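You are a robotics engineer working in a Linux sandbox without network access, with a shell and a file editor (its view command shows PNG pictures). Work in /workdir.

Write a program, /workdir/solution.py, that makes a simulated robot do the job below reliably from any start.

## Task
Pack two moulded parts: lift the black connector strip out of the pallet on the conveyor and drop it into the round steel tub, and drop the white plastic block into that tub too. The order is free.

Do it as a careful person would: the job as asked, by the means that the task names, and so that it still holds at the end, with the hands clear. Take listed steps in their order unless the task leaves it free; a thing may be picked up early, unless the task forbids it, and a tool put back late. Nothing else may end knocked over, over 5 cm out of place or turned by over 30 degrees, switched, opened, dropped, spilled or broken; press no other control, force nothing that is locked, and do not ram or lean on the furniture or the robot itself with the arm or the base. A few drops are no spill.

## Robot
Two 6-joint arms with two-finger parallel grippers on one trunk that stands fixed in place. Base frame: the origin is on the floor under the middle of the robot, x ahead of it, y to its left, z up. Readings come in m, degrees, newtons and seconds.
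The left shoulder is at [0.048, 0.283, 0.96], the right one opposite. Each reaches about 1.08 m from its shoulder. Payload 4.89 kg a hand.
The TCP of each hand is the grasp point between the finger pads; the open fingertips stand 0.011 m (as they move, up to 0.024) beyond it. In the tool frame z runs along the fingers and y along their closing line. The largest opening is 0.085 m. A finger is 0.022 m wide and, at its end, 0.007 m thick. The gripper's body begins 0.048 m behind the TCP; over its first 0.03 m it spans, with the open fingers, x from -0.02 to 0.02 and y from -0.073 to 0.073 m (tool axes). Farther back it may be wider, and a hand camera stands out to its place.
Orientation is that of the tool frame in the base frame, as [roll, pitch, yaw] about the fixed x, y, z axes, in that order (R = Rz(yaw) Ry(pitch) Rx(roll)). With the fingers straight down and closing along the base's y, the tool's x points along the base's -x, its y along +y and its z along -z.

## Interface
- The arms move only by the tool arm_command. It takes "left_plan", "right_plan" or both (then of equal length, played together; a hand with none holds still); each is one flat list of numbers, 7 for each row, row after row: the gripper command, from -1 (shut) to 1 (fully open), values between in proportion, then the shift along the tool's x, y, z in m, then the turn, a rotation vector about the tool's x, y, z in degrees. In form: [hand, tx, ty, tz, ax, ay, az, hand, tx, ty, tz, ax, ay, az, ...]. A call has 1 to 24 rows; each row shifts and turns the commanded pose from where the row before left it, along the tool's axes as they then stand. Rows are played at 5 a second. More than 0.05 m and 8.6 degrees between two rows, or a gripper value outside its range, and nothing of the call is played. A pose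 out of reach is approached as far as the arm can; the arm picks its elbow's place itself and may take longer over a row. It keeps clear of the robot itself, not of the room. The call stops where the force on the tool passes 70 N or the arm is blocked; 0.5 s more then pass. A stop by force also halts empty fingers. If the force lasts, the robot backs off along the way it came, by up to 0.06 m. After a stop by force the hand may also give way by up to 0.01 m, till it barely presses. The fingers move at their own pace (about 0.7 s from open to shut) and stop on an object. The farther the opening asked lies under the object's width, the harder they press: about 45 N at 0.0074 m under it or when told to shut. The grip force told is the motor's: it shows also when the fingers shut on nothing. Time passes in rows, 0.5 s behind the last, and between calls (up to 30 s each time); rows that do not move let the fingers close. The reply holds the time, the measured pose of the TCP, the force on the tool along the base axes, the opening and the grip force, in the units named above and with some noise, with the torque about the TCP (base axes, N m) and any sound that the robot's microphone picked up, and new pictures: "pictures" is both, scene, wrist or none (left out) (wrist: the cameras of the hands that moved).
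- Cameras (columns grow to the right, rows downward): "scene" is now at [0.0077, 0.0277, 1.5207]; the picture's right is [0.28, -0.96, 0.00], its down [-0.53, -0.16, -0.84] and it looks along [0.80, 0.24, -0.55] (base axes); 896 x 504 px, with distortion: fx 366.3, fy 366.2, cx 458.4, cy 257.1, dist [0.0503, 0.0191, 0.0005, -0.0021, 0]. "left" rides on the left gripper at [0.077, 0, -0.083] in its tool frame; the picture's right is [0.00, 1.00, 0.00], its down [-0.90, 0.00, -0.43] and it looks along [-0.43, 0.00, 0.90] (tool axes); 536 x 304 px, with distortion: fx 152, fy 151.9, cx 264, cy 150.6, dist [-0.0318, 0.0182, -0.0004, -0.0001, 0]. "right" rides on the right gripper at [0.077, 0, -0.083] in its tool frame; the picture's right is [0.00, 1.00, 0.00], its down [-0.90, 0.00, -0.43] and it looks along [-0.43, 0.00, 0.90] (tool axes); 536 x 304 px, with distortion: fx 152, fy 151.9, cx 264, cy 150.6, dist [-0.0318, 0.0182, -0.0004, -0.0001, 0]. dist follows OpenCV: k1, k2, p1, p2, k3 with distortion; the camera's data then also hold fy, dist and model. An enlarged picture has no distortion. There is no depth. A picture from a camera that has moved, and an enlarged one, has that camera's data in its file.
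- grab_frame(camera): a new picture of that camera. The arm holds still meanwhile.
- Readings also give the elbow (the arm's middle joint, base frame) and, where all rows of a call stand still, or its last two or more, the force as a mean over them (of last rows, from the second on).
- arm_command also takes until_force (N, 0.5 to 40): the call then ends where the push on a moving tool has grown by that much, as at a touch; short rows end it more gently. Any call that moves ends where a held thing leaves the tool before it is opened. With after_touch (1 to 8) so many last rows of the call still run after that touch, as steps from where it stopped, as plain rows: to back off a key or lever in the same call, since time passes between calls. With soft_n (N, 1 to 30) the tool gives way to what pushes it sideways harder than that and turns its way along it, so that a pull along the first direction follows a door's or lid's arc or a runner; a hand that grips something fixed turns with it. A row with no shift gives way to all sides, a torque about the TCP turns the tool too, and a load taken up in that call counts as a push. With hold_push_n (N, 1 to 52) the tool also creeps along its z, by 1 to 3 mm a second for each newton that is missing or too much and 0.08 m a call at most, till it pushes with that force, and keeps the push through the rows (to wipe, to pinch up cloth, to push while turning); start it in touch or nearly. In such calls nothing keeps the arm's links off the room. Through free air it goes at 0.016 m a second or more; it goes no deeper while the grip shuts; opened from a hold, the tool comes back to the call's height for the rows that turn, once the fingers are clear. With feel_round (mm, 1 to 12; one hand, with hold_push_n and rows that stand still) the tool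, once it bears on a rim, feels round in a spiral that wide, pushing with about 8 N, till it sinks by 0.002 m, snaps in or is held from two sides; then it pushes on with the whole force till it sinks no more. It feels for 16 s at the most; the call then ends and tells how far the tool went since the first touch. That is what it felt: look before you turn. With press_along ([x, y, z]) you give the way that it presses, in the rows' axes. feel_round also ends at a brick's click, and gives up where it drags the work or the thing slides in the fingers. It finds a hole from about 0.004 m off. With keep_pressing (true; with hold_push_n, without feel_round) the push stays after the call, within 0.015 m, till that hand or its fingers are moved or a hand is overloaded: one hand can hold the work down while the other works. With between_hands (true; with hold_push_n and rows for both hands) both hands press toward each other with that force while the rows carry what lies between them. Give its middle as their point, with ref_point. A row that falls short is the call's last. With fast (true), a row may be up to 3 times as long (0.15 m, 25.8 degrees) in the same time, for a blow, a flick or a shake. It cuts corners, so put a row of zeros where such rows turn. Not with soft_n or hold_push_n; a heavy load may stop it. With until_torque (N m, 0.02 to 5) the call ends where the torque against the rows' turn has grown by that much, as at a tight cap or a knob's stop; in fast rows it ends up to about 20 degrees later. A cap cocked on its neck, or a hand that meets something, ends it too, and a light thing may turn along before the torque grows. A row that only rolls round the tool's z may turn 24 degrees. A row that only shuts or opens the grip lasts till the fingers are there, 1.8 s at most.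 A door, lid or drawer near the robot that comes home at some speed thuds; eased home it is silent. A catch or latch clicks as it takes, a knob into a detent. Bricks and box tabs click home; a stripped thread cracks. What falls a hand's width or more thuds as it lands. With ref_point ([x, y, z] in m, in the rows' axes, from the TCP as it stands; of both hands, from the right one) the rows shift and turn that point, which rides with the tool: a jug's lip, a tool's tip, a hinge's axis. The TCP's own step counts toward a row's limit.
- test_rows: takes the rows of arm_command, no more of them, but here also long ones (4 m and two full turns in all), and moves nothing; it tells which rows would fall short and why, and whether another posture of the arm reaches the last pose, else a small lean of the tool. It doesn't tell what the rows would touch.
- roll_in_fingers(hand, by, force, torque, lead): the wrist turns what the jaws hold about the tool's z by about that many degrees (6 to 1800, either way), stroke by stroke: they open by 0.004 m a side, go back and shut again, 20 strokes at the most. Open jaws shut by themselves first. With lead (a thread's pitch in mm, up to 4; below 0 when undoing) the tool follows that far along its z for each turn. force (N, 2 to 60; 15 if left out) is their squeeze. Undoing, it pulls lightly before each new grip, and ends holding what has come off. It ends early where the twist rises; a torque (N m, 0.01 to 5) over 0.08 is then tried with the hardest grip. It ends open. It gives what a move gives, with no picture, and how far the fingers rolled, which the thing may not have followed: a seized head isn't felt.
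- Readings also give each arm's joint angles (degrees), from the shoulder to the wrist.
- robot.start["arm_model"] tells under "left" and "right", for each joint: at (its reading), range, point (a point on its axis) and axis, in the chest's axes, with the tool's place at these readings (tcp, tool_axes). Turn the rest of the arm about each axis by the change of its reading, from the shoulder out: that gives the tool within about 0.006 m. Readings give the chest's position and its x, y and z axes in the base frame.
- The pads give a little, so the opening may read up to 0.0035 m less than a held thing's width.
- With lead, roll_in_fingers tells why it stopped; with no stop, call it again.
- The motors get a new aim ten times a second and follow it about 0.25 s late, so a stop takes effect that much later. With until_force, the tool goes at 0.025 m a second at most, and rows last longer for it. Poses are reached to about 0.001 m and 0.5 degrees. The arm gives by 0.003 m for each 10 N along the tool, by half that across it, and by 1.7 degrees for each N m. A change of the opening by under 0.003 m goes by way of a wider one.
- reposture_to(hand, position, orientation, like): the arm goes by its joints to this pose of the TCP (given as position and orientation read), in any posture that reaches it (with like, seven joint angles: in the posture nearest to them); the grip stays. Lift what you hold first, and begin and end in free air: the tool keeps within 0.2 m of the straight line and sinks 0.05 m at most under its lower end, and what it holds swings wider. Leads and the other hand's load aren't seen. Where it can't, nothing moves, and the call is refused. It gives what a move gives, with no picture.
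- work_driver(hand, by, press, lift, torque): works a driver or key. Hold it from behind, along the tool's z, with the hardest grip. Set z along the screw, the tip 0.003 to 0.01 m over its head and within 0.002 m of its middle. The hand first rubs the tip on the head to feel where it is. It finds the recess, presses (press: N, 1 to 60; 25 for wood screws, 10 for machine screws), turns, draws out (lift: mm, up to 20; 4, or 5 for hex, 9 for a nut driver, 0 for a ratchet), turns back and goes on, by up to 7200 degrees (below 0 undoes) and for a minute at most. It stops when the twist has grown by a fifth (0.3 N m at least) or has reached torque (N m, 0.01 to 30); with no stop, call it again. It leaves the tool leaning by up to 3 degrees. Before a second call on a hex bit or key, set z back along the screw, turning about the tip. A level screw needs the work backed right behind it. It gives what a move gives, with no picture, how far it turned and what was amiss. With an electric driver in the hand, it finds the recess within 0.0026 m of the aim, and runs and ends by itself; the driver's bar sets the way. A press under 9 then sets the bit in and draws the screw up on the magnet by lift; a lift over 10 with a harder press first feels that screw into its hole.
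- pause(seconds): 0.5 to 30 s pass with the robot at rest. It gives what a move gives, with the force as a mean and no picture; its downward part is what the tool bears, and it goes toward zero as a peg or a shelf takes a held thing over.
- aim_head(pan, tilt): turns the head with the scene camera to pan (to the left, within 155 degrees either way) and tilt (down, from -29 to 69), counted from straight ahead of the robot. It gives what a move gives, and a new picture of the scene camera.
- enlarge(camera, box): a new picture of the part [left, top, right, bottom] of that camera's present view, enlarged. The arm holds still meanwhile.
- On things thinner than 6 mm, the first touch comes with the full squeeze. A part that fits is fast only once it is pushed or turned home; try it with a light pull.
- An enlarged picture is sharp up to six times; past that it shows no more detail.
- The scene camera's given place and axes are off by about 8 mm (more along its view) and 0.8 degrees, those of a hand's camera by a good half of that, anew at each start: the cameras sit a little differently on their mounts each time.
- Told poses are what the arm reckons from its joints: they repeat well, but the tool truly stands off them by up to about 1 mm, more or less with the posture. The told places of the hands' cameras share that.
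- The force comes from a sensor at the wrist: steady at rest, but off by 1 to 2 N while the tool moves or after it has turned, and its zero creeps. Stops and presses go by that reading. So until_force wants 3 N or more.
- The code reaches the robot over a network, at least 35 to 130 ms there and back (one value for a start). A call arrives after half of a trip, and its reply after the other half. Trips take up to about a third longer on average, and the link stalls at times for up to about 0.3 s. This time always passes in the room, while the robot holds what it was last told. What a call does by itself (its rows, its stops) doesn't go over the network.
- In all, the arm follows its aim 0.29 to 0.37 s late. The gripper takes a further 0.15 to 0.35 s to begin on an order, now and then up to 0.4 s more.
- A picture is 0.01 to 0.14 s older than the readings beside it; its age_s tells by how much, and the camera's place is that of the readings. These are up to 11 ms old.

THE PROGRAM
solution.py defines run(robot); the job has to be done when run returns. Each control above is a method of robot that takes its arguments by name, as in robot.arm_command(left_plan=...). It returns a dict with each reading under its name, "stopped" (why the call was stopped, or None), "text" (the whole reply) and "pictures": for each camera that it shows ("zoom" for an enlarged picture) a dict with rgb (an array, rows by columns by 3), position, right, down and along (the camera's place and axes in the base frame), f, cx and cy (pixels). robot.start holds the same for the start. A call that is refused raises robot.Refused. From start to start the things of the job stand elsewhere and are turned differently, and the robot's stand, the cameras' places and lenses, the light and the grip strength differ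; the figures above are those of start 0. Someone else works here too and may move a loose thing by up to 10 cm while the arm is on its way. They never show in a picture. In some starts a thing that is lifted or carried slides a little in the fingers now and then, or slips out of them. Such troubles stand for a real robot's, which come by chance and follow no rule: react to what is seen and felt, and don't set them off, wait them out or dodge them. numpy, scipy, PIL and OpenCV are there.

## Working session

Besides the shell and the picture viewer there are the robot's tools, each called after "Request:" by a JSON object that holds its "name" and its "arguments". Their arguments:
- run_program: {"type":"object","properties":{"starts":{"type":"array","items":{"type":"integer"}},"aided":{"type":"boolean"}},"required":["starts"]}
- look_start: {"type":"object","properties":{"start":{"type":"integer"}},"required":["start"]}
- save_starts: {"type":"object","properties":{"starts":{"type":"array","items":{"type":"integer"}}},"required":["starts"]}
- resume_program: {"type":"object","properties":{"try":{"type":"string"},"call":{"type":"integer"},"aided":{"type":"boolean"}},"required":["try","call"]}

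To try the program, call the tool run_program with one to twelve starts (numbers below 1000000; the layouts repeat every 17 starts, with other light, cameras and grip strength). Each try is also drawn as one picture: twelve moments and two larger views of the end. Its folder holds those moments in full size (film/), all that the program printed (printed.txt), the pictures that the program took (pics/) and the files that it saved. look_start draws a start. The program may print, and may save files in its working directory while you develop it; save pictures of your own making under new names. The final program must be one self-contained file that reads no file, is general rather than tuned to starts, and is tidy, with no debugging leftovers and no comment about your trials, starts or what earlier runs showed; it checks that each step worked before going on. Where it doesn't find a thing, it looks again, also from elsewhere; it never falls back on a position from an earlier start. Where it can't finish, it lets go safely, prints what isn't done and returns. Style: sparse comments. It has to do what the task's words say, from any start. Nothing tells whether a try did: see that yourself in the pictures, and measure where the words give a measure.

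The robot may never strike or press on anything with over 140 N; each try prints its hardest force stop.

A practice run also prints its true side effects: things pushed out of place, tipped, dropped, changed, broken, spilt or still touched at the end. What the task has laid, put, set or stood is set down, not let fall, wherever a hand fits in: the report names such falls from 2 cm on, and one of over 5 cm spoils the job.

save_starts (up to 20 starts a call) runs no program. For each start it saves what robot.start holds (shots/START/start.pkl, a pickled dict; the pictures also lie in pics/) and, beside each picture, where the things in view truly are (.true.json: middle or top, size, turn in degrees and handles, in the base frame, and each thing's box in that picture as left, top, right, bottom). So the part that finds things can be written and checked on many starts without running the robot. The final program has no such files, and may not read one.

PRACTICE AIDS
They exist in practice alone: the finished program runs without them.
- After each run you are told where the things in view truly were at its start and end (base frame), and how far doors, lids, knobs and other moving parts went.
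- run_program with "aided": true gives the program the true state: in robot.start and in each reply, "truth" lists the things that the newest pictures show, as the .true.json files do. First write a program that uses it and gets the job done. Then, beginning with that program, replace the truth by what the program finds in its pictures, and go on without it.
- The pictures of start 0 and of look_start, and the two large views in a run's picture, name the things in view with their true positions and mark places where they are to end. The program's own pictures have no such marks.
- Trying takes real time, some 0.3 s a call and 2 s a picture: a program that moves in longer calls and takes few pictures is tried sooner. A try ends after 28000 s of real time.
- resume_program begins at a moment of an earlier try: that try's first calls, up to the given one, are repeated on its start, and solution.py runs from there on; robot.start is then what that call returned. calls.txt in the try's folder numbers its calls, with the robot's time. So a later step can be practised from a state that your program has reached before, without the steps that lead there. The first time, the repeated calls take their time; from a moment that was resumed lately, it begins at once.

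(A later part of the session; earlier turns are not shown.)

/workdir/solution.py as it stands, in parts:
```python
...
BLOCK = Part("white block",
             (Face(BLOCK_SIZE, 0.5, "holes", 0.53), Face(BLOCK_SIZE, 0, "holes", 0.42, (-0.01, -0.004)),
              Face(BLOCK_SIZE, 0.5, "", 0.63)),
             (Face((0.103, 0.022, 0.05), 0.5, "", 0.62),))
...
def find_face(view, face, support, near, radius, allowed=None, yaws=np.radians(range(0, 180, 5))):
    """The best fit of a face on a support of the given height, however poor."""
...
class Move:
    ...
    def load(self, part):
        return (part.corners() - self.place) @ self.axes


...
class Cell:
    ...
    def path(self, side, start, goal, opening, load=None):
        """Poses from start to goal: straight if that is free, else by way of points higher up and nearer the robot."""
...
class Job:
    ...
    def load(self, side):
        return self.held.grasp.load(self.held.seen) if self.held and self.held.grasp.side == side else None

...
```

View /tmp/a.png

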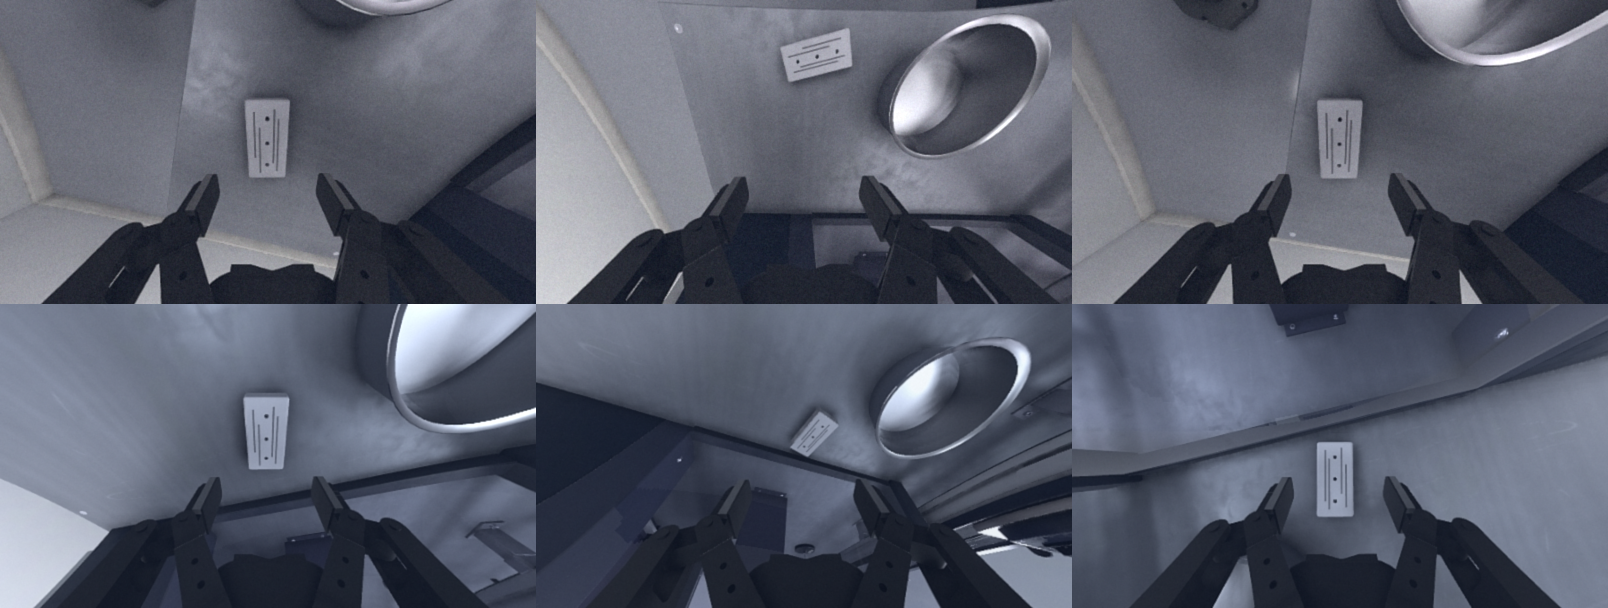

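Request:
{"name": "run_program", "arguments": {"starts": [1012,1013,1014,1015,1016,2417,5303,8888,31415,77001,123456,654321]}}

```text
start 1012: the program ran to its end; ended at 122 s after 53 calls; force stops 0; side effects: none; picture: runs/012_start1012/film.png
truly, at the start (base frame, m): connector strip middle [0.892, 0.391, 0.987], turned -180.0 degrees; steel rinse tub middle [0.855, 0.161, 0.838], turned 133.0 degrees; white nylon block middle [0.968, -0.211, 0.811], turned -79.0 degrees
truly, at the end (base frame, m): connector strip middle [0.856, 0.159, 0.833], turned 179.0 degrees; steel rinse tub middle [0.855, 0.161, 0.838], turned 133.0 degrees; white nylon block middle [0.864, 0.16, 0.815], turned 21.0 degrees; pressure knob middle [0.725, 0.686, 0.878], turned to 120.0 degrees (shut 0.0, open 240.0)
truly, parts that move: pressure knob turns from 0 (shut) to 240 (open) degrees: 120 at the start, 120 to 120 on the way, 120 at the end; emergency stop slides from 0 (shut) to 8 (open) mm: 0 at the start, 0 to 0 on the way, 0 at the end; gauge needle turns from 0 (shut) to 270 (open) degrees: 135 at the start, 135 to 135 on the way, 135 at the end; right end switch plunger slides from 0 (shut) to 4 (open) mm: -0 at the start, -0 to -0 on the way, -0 at the end; speed dial turns from 0 (shut) to 180 (open) degrees: 90 at the start, 90 to 90 on the way, 90 at the end; index pin switch turns from 0 (shut) to 90 (open) degrees: 0 at the start, 0 to 0 on the way, 0 at the end; air valve turns from 0 (shut) to 90 (open) degrees: 90 at the start, 90 to 90 on the way, 90 at the end; belt direction switch turns from 0 (shut) to 90 (open) degrees: 90 at the start, 90 to 90 on the way, 90 at the end
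white block: in the tub
connector strip: in the tub

start 1013: the program ran to its end; ended at 139 s after 61 calls; force stops 0; side effects: none; picture: runs/012_start1013/film.png
truly, at the start (base frame, m): connector strip middle [0.843, 0.391, 0.987], turned -180.0 degrees; steel rinse tub middle [0.878, 0.177, 0.838], turned 12.0 degrees; white nylon block middle [0.621, -0.104, 0.811], turned -110.0 degrees
truly, at the end (base frame, m): connector strip middle [0.88, 0.173, 0.833], turned 179.0 degrees; steel rinse tub middle [0.878, 0.177, 0.838], turned 12.0 degrees; white nylon block middle [0.88, 0.173, 0.815], turned -115.0 degrees; pressure knob middle [0.675, 0.685, 0.878], turned to 120.0 degrees (shut 0.0, open 240.0); air valve middle [0.675, 0.785, 0.874], turned to 90.0 degrees (shut 0.0, open 90.0)
truly, parts that move: pressure knob turns from 0 (shut) to 240 (open) degrees: 120 at the start, 120 to 120 on the way, 120 at the end; air valve turns from 0 (shut) to 90 (open) degrees: 90 at the start, 90 to 90 on the way, 90 at the end; emergency stop slides from 0 (shut) to 8 (open) mm: 0 at the start, 0 to 0 on the way, 0 at the end; speed dial turns from 0 (shut) to 180 (open) degrees: 90 at the start, 90 to 90 on the way, 90 at the end; gauge needle turns from 0 (shut) to 270 (open) degrees: 135 at the start, 135 to 135 on the way, 135 at the end; index pin switch turns from 0 (shut) to 90 (open) degrees: 0 at the start, 0 to 0 on the way, 0 at the end; belt direction switch turns from 0 (shut) to 90 (open) degrees: 90 at the start, 90 to 90 on the way, 90 at the end
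the fingers missed the white block
white block: in the tub
connector strip: in the tub

start 1014: the program ran to its end; ended at 227 s after 102 calls; force stops 0; side effects: none; picture: runs/012_start1014/film.png
truly, at the start (base frame, m): connector strip middle [0.893, 0.291, 0.987], turned -180.0 degrees; steel rinse tub middle [0.783, 0.069, 0.838], turned 47.0 degrees; white nylon block middle [0.924, -0.273, 0.811], turned -119.0 degrees; workpiece pallet middle [0.9, 0.284, 0.959], turned 180.0 degrees
truly, at the end (base frame, m): connector strip middle [0.784, 0.07, 0.833], turned -120.0 degrees; steel rinse tub middle [0.783, 0.069, 0.838], turned 47.0 degrees; white nylon block middle [0.782, 0.071, 0.815], turned -55.0 degrees; pressure knob middle [0.725, 0.585, 0.878], turned to 120.0 degrees (shut 0.0, open 240.0); air valve middle [0.725, 0.685, 0.874], turned to 90.0 degrees (shut 0.0, open 90.0)
truly, parts that move: pressure knob turns from 0 (shut) to 240 (open) degrees: 120 at the start, 120 to 120 on the way, 120 at the end; air valve turns from 0 (shut) to 90 (open) degrees: 90 at the start, 90 to 90 on the way, 90 at the end; emergency stop slides from 0 (shut) to 8 (open) mm: 0 at the start, 0 to 0 on the way, 0 at the end; gauge needle turns from 0 (shut) to 270 (open) degrees: 135 at the start, 135 to 135 on the way, 135 at the end; right end switch plunger slides from 0 (shut) to 4 (open) mm: -0 at the start, -0 to -0 on the way, -0 at the end; speed dial turns from 0 (shut) to 180 (open) degrees: 90 at the start, 90 to 90 on the way, 90 at the end; index pin switch turns from 0 (shut) to 90 (open) degrees: 0 at the start, 0 to 0 on the way, 0 at the end; belt direction switch turns from 0 (shut) to 90 (open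) degrees: 90 at the start, 90 to 90 on the way, 90 at the end
the white block slipped out of the fingers
the white block slipped out of the fingers
the white block slipped out of the fingers
the white block slipped out of the fingers
white block: in the tub
connector strip: in the tub

start 1015: the program ran to its end; ended at 122 s after 56 calls; force stops 0; side effects: none; picture: runs/012_start1015/film.png
truly, at the start (base frame, m): connector strip middle [0.893, 0.341, 0.987], turned -180.0 degrees; steel rinse tub middle [0.908, 0.04, 0.838], turned 15.0 degrees; white nylon block middle [0.896, -0.209, 0.811], turned 179.0 degrees
truly, at the end (base frame, m): connector strip middle [0.91, 0.038, 0.833], turned -151.0 degrees; steel rinse tub middle [0.908, 0.04, 0.838], turned 15.0 degrees; white nylon block middle [0.913, 0.038, 0.815], turned -154.0 degrees; pressure knob middle [0.725, 0.635, 0.878], turned to 120.0 degrees (shut 0.0, open 240.0); air valve middle [0.725, 0.735, 0.874], turned to 90.0 degrees (shut 0.0, open 90.0)
truly, parts that move: pressure knob turns from 0 (shut) to 240 (open) degrees: 120 at the start, 120 to 120 on the way, 120 at the end; air valve turns from 0 (shut) to 90 (open) degrees: 90 at the start, 90 to 90 on the way, 90 at the end; emergency stop slides from 0 (shut) to 8 (open) mm: 0 at the start, 0 to 0 on the way, 0 at the end; speed dial turns from 0 (shut) to 180 (open) degrees: 90 at the start, 90 to 90 on the way, 90 at the end; index pin switch turns from 0 (shut) to 90 (open) degrees: 0 at the start, 0 to 0 on the way, 0 at the end; belt direction switch turns from 0 (shut) to 90 (open) degrees: 90 at the start, 90 to 90 on the way, 90 at the end; gauge needle turns from 0 (shut) to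 270 (open) degrees: 135 at the start, 135 to 135 on the way, 135 at the end
white block: in the tub
connector strip: in the tub

start 1016: the program ran to its end; ended at 125 s after 55 calls; force stops 0; side effects: none; picture: runs/012_start1016/film.png
truly, at the start (base frame, m): connector strip middle [0.893, 0.391, 0.987], turned -180.0 degrees; steel rinse tub middle [0.95, 0.158, 0.838], turned -95.0 degrees; white nylon block middle [0.882, -0.07, 0.811], turned -22.0 degrees
truly, at the end (base frame, m): connector strip middle [0.951, 0.155, 0.833], turned -146.0 degrees; steel rinse tub middle [0.95, 0.158, 0.838], turned -95.0 degrees; white nylon block middle [0.95, 0.156, 0.815], turned -23.0 degrees; pressure knob middle [0.725, 0.685, 0.878], turned to 120.0 degrees (shut 0.0, open 240.0)
truly, parts that move: pressure knob turns from 0 (shut) to 240 (open) degrees: 120 at the start, 120 to 120 on the way, 120 at the end; emergency stop slides from 0 (shut) to 8 (open) mm: 0 at the start, 0 to 0 on the way, 0 at the end; speed dial turns from 0 (shut) to 180 (open) degrees: 90 at the start, 90 to 90 on the way, 90 at the end; index pin switch turns from 0 (shut) to 90 (open) degrees: 0 at the start, 0 to 0 on the way, 0 at the end; air valve turns from 0 (shut) to 90 (open) degrees: 90 at the start, 90 to 90 on the way, 90 at the end; belt direction switch turns from 0 (shut) to 90 (open) degrees: 90 at the start, 90 to 90 on the way, 90 at the end; gauge needle turns from 0 (shut) to 270 (open) degrees: 135 at the start, 135 to 135 on the way, 135 at the end
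white block: in the tub
connector strip: in the tub

start 2417: the program ran to its end; ended at 124 s after 59 calls; force stops 0; side effects: none; picture: runs/012_start2417/film.png
truly, at the start (base frame, m): connector strip middle [0.893, 0.341, 0.987], turned -180.0 degrees; steel rinse tub middle [0.907, 0.01, 0.838], turned 118.0 degrees; white nylon block middle [0.673, -0.148, 0.811], turned 91.0 degrees; workpiece pallet middle [0.9, 0.334, 0.959], turned 180.0 degrees
truly, at the end (base frame, m): connector strip middle [0.91, 0.006, 0.833], turned -125.0 degrees; steel rinse tub middle [0.907, 0.01, 0.838], turned 118.0 degrees; white nylon block middle [0.907, 0.008, 0.815], turned 151.0 degrees; pressure knob middle [0.725, 0.635, 0.878], turned to 120.0 degrees (shut 0.0, open 240.0); air valve middle [0.725, 0.735, 0.874], turned to 90.0 degrees (shut 0.0, open 90.0)
truly, parts that move: pressure knob turns from 0 (shut) to 240 (open) degrees: 120 at the start, 120 to 120 on the way, 120 at the end; air valve turns from 0 (shut) to 90 (open) degrees: 90 at the start, 90 to 90 on the way, 90 at the end; emergency stop slides from 0 (shut) to 8 (open) mm: 0 at the start, 0 to 0 on the way, 0 at the end; gauge needle turns from 0 (shut) to 270 (open) degrees: 135 at the start, 135 to 135 on the way, 135 at the end; speed dial turns from 0 (shut) to 180 (open) degrees: 90 at the start, 90 to 90 on the way, 90 at the end; index pin switch turns from 0 (shut) to 90 (open) degrees: 0 at the start, 0 to 0 on the way, 0 at the end; belt direction switch turns from 0 (shut) to 90 (open) degrees: 90 at the start, 90 to 90 on the way, 90 at the end
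white block: in the tub
connector strip: in the tub

start 5303: the program ran to its end; ended at 149 s after 64 calls; force stops 0; side effects: none; picture: runs/012_start5303/film.png
truly, at the start (base frame, m): connector strip middle [0.893, 0.291, 0.987], turned -180.0 degrees; steel rinse tub middle [0.76, -0.188, 0.838], turned 56.0 degrees; white nylon block middle [0.757, -0.399, 0.811], turned 111.0 degrees
truly, at the end (base frame, m): connector strip middle [0.763, -0.188, 0.833], turned -179.0 degrees; steel rinse tub middle [0.76, -0.188, 0.838], turned 56.0 degrees; white nylon block middle [0.761, -0.192, 0.815], turned 108.0 degrees; pressure knob middle [0.725, 0.585, 0.878], turned to 120.0 degrees (shut 0.0, open 240.0); air valve middle [0.725, 0.685, 0.874], turned to 90.0 degrees (shut 0.0, open 90.0)
truly, parts that move: pressure knob turns from 0 (shut) to 240 (open) degrees: 120 at the start, 120 to 120 on the way, 120 at the end; air valve turns from 0 (shut) to 90 (open) degrees: 90 at the start, 90 to 90 on the way, 90 at the end; emergency stop slides from 0 (shut) to 8 (open) mm: 0 at the start, 0 to 0 on the way, 0 at the end; speed dial turns from 0 (shut) to 180 (open) degrees: 90 at the start, 90 to 90 on the way, 90 at the end; index pin switch turns from 0 (shut) to 90 (open) degrees: 0 at the start, 0 to 0 on the way, 0 at the end; belt direction switch turns from 0 (shut) to 90 (open) degrees: 90 at the start, 90 to 90 on the way, 90 at the end; gauge needle turns from 0 (shut) to 270 (open) degrees: 135 at the start, 135 to 135 on the way, 135 at the end
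the white block slipped out of the fingers
white block: in the tub
connector strip: in the tub

start 8888: the program ran to its end; ended at 142 s after 65 calls; force stops 0; side effects: none; picture: runs/012_start8888/film.png
truly, at the start (base frame, m): connector strip middle [0.892, 0.341, 0.987], turned -180.0 degrees; steel rinse tub middle [0.817, 0.108, 0.838], turned -166.0 degrees; white nylon block middle [0.828, -0.129, 0.811], turned 125.0 degrees
truly, at the end (base frame, m): connector strip middle [0.819, 0.107, 0.833], turned 150.0 degrees; steel rinse tub middle [0.817, 0.108, 0.838], turned -166.0 degrees; white nylon block middle [0.819, 0.107, 0.815], turned 125.0 degrees; pressure knob middle [0.725, 0.636, 0.878], turned to 120.0 degrees (shut 0.0, open 240.0); air valve middle [0.725, 0.735, 0.874], turned to 90.0 degrees (shut 0.0, open 90.0)
truly, parts that move: pressure knob turns from 0 (shut) to 240 (open) degrees: 120 at the start, 120 to 120 on the way, 120 at the end; air valve turns from 0 (shut) to 90 (open) degrees: 90 at the start, 90 to 90 on the way, 90 at the end; emergency stop slides from 0 (shut) to 8 (open) mm: 0 at the start, 0 to 0 on the way, 0 at the end; speed dial turns from 0 (shut) to 180 (open) degrees: 90 at the start, 90 to 90 on the way, 90 at the end; index pin switch turns from 0 (shut) to 90 (open) degrees: 0 at the start, 0 to 0 on the way, 0 at the end; belt direction switch turns from 0 (shut) to 90 (open) degrees: 90 at the start, 90 to 90 on the way, 90 at the end; gauge needle turns from 0 (shut) to 270 (open) degrees: 135 at the start, 135 to 135 on the way, 135 at the end
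the white block slipped out of the fingers
white block: in the tub
connector strip: in the tub

start 31415: the program ran to its end; ended at 118 s after 53 calls; force stops 0; side effects: none; picture: runs/012_start31415/film.png
truly, at the start (base frame, m): connector strip middle [0.892, 0.291, 0.987], turned -180.0 degrees; steel rinse tub middle [0.76, -0.188, 0.838], turned 56.0 degrees; white nylon block middle [0.757, -0.399, 0.811], turned 111.0 degrees
truly, at the end (base frame, m): connector strip middle [0.759, -0.186, 0.833], turned -179.0 degrees; steel rinse tub middle [0.76, -0.188, 0.838], turned 56.0 degrees; white nylon block middle [0.762, -0.19, 0.815], turned 110.0 degrees; pressure knob middle [0.725, 0.586, 0.878], turned to 120.0 degrees (shut 0.0, open 240.0); air valve middle [0.725, 0.685, 0.874], turned to 90.0 degrees (shut 0.0, open 90.0)
truly, parts that move: pressure knob turns from 0 (shut) to 240 (open) degrees: 120 at the start, 120 to 120 on the way, 120 at the end; air valve turns from 0 (shut) to 90 (open) degrees: 90 at the start, 90 to 90 on the way, 90 at the end; emergency stop slides from 0 (shut) to 8 (open) mm: 0 at the start, 0 to 0 on the way, 0 at the end; speed dial turns from 0 (shut) to 180 (open) degrees: 90 at the start, 90 to 90 on the way, 90 at the end; index pin switch turns from 0 (shut) to 90 (open) degrees: 0 at the start, 0 to 0 on the way, 0 at the end; gauge needle turns from 0 (shut) to 270 (open) degrees: 135 at the start, 135 to 135 on the way, 135 at the end; belt direction switch turns from 0 (shut) to 90 (open) degrees: 90 at the start, 90 to 90 on the way, 90 at the end
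white block: in the tub
connector strip: in the tub

start 77001: the program ran to its end; ended at 135 s after 64 calls; force stops 0; side effects: none; picture: runs/012_start77001/film.png
truly, at the start (base frame, m): connector strip middle [0.843, 0.391, 0.987], turned -180.0 degrees; steel rinse tub middle [0.69, -0.197, 0.838], turned -141.0 degrees; white nylon block middle [0.759, -0.428, 0.811], turned -171.0 degrees
truly, at the end (base frame, m): connector strip middle [0.691, -0.201, 0.833], turned 179.0 degrees; steel rinse tub middle [0.69, -0.197, 0.838], turned -141.0 degrees; white nylon block middle [0.691, -0.202, 0.815], turned -142.0 degrees; pressure knob middle [0.675, 0.685, 0.878], turned to 120.0 degrees (shut 0.0, open 240.0); air valve middle [0.675, 0.785, 0.874], turned to 90.0 degrees (shut 0.0, open 90.0)
truly, parts that move: pressure knob turns from 0 (shut) to 240 (open) degrees: 120 at the start, 120 to 120 on the way, 120 at the end; air valve turns from 0 (shut) to 90 (open) degrees: 90 at the start, 90 to 90 on the way, 90 at the end; emergency stop slides from 0 (shut) to 8 (open) mm: 0 at the start, 0 to 0 on the way, 0 at the end; speed dial turns from 0 (shut) to 180 (open) degrees: 90 at the start, 90 to 90 on the way, 90 at the end; gauge needle turns from 0 (shut) to 270 (open) degrees: 135 at the start, 135 to 135 on the way, 135 at the end; index pin switch turns from 0 (shut) to 90 (open) degrees: 0 at the start, 0 to 0 on the way, 0 at the end; belt direction switch turns from 0 (shut) to 90 (open) degrees: 90 at the start, 90 to 90 on the way, 90 at the end
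the white block slipped out of the fingers
white block: in the tub
connector strip: in the tub

start 123456: the program ran to its end; ended at 120 s after 53 calls; force stops 0; side effects: none; picture: runs/012_start123456/film.png
truly, at the start (base frame, m): connector strip middle [0.843, 0.191, 0.987], turned -180.0 degrees; steel rinse tub middle [0.72, -0.132, 0.838], turned 78.0 degrees; white nylon block middle [0.728, -0.321, 0.811], turned 76.0 degrees
truly, at the end (base frame, m): connector strip middle [0.72, -0.133, 0.833], turned -164.0 degrees; steel rinse tub middle [0.72, -0.132, 0.838], turned 78.0 degrees; white nylon block middle [0.723, -0.134, 0.815], turned 106.0 degrees; air valve middle [0.675, 0.585, 0.874], turned to 90.0 degrees (shut 0.0, open 90.0); pressure knob middle [0.675, 0.485, 0.878], turned to 120.0 degrees (shut 0.0, open 240.0)
truly, parts that move: air valve turns from 0 (shut) to 90 (open) degrees: 90 at the start, 90 to 90 on the way, 90 at the end; pressure knob turns from 0 (shut) to 240 (open) degrees: 120 at the start, 120 to 120 on the way, 120 at the end; emergency stop slides from 0 (shut) to 8 (open) mm: 0 at the start, 0 to 0 on the way, 0 at the end; speed dial turns from 0 (shut) to 180 (open) degrees: 90 at the start, 90 to 90 on the way, 90 at the end; right end switch plunger slides from 0 (shut) to 4 (open) mm: -0 at the start, -0 to -0 on the way, -0 at the end; index pin switch turns from 0 (shut) to 90 (open) degrees: 0 at the start, 0 to 0 on the way, 0 at the end; belt direction switch turns from 0 (shut) to 90 (open) degrees: 90 at the start, 90 to 90 on the way, 90 at the end; gauge needle turns from 0 (shut) to 270 (open) degrees: 135 at the start, 135 to 135 on the way, 135 at the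 end
white block: in the tub
connector strip: in the tub

start 654321: the program ran to its end; ended at 116 s after 53 calls; force stops 0; side effects: none; picture: runs/012_start654321/film.png
truly, at the start (base frame, m): connector strip middle [0.842, 0.391, 0.987], turned -180.0 degrees; steel rinse tub middle [0.69, -0.197, 0.838], turned -141.0 degrees; white nylon block middle [0.759, -0.428, 0.811], turned -171.0 degrees
truly, at the end (base frame, m): connector strip middle [0.692, -0.197, 0.833], turned 178.0 degrees; steel rinse tub middle [0.69, -0.197, 0.838], turned -141.0 degrees; white nylon block middle [0.693, -0.2, 0.815], turned -171.0 degrees; pressure knob middle [0.675, 0.686, 0.878], turned to 120.0 degrees (shut 0.0, open 240.0); air valve middle [0.675, 0.785, 0.874], turned to 90.0 degrees (shut 0.0, open 90.0)
truly, parts that move: pressure knob turns from 0 (shut) to 240 (open) degrees: 120 at the start, 120 to 120 on the way, 120 at the end; air valve turns from 0 (shut) to 90 (open) degrees: 90 at the start, 90 to 90 on the way, 90 at the end; emergency stop slides from 0 (shut) to 8 (open) mm: 0 at the start, 0 to 0 on the way, 0 at the end; speed dial turns from 0 (shut) to 180 (open) degrees: 90 at the start, 90 to 90 on the way, 90 at the end; gauge needle turns from 0 (shut) to 270 (open) degrees: 135 at the start, 135 to 135 on the way, 135 at the end; index pin switch turns from 0 (shut) to 90 (open) degrees: 0 at the start, 0 to 0 on the way, 0 at the end; belt direction switch turns from 0 (shut) to 90 (open) degrees: 90 at the start, 90 to 90 on the way, 90 at the end
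white block: in the tub
connector strip: in the tub
```

```bash
cd /workdir; cat > /tmp/end.py <<'EOF'
import sys,json,glob,cv2,numpy as np
sys.dont_write_bytecode=True
sys.path.insert(0,'/workdir')
import solution as S
tiles=[]
for d in sorted(glob.glob('runs/01[12]_start*')):
    p=sorted(glob.glob(d+'/pics/*.png'))[-1]
    im=cv2.imread(p)[:220,138:398].copy()
    cv2.putText(im,d.split('start')[1],(4,16),0,0.55,(0,255,255),2)
    tiles.append(im)
cv2.imwrite('/tmp/a.png',np.vstack([np.hstack(tiles[i:i+6]) for i in range(0,24,6)]))
for p in sorted(glob.glob('runs/012_start1013/pics/0[23]*t.png')):
    im=cv2.imread(p); j=json.load(open(p[:-3]+'json'))
    v={k:(np.array(x) if isinstance(x,list) else x) for k,x in j.items()}; v['rgb']=im[...,::-1]
    r=S.find_face(v,S.BLOCK.faces[0],0.8,np.array([0.621,-0.104,0.8]),0.15)
    print(p[-13:],r.centre.round(4),round(np.degrees(r.yaw)),round(r.score,2),np.round(j['position'],3))
EOF
python3 /tmp/end.py; cmp solution.py runs/012_start1012/solution.py && echo same; grep -l slipped runs/01[12]_start*/printed.txt | wc -l; cat runs/01[12]_start*/printed.txt | sort | uniq -c
```

```text
021_right.png [ 0.6237 -0.1082  0.811 ] 70 0.72 [ 0.594 -0.117  1.09 ]
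/028_left.png [ 0.6206 -0.1081  0.811 ] 70 0.68 [ 0.592 -0.18   0.995]
/035_left.png [ 0.6877 -0.1219  0.811 ] 65 0.73 [ 0.604 -0.091  1.092]
/039_left.png [ 0.69  -0.124  0.811] 65 0.72 [ 0.657 -0.193  0.997]
same
9
     24 connector strip: in the tub
      2 the connector strip slipped out of the fingers
      3 the fingers missed the white block
     12 the white block slipped out of the fingers
     24 white block: in the tub
```

View /tmp/a.png

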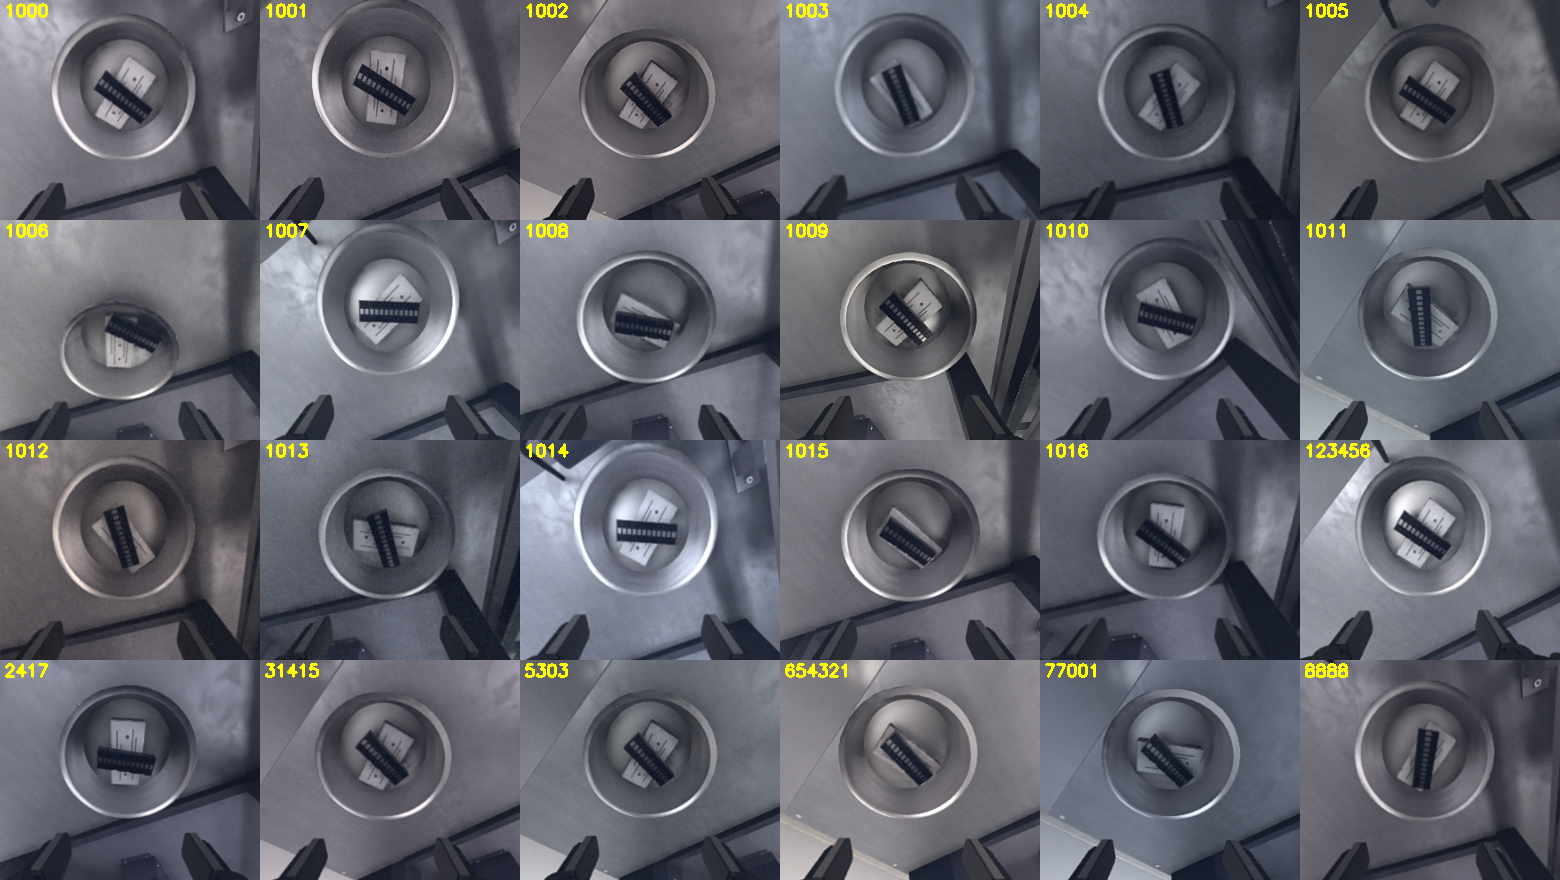

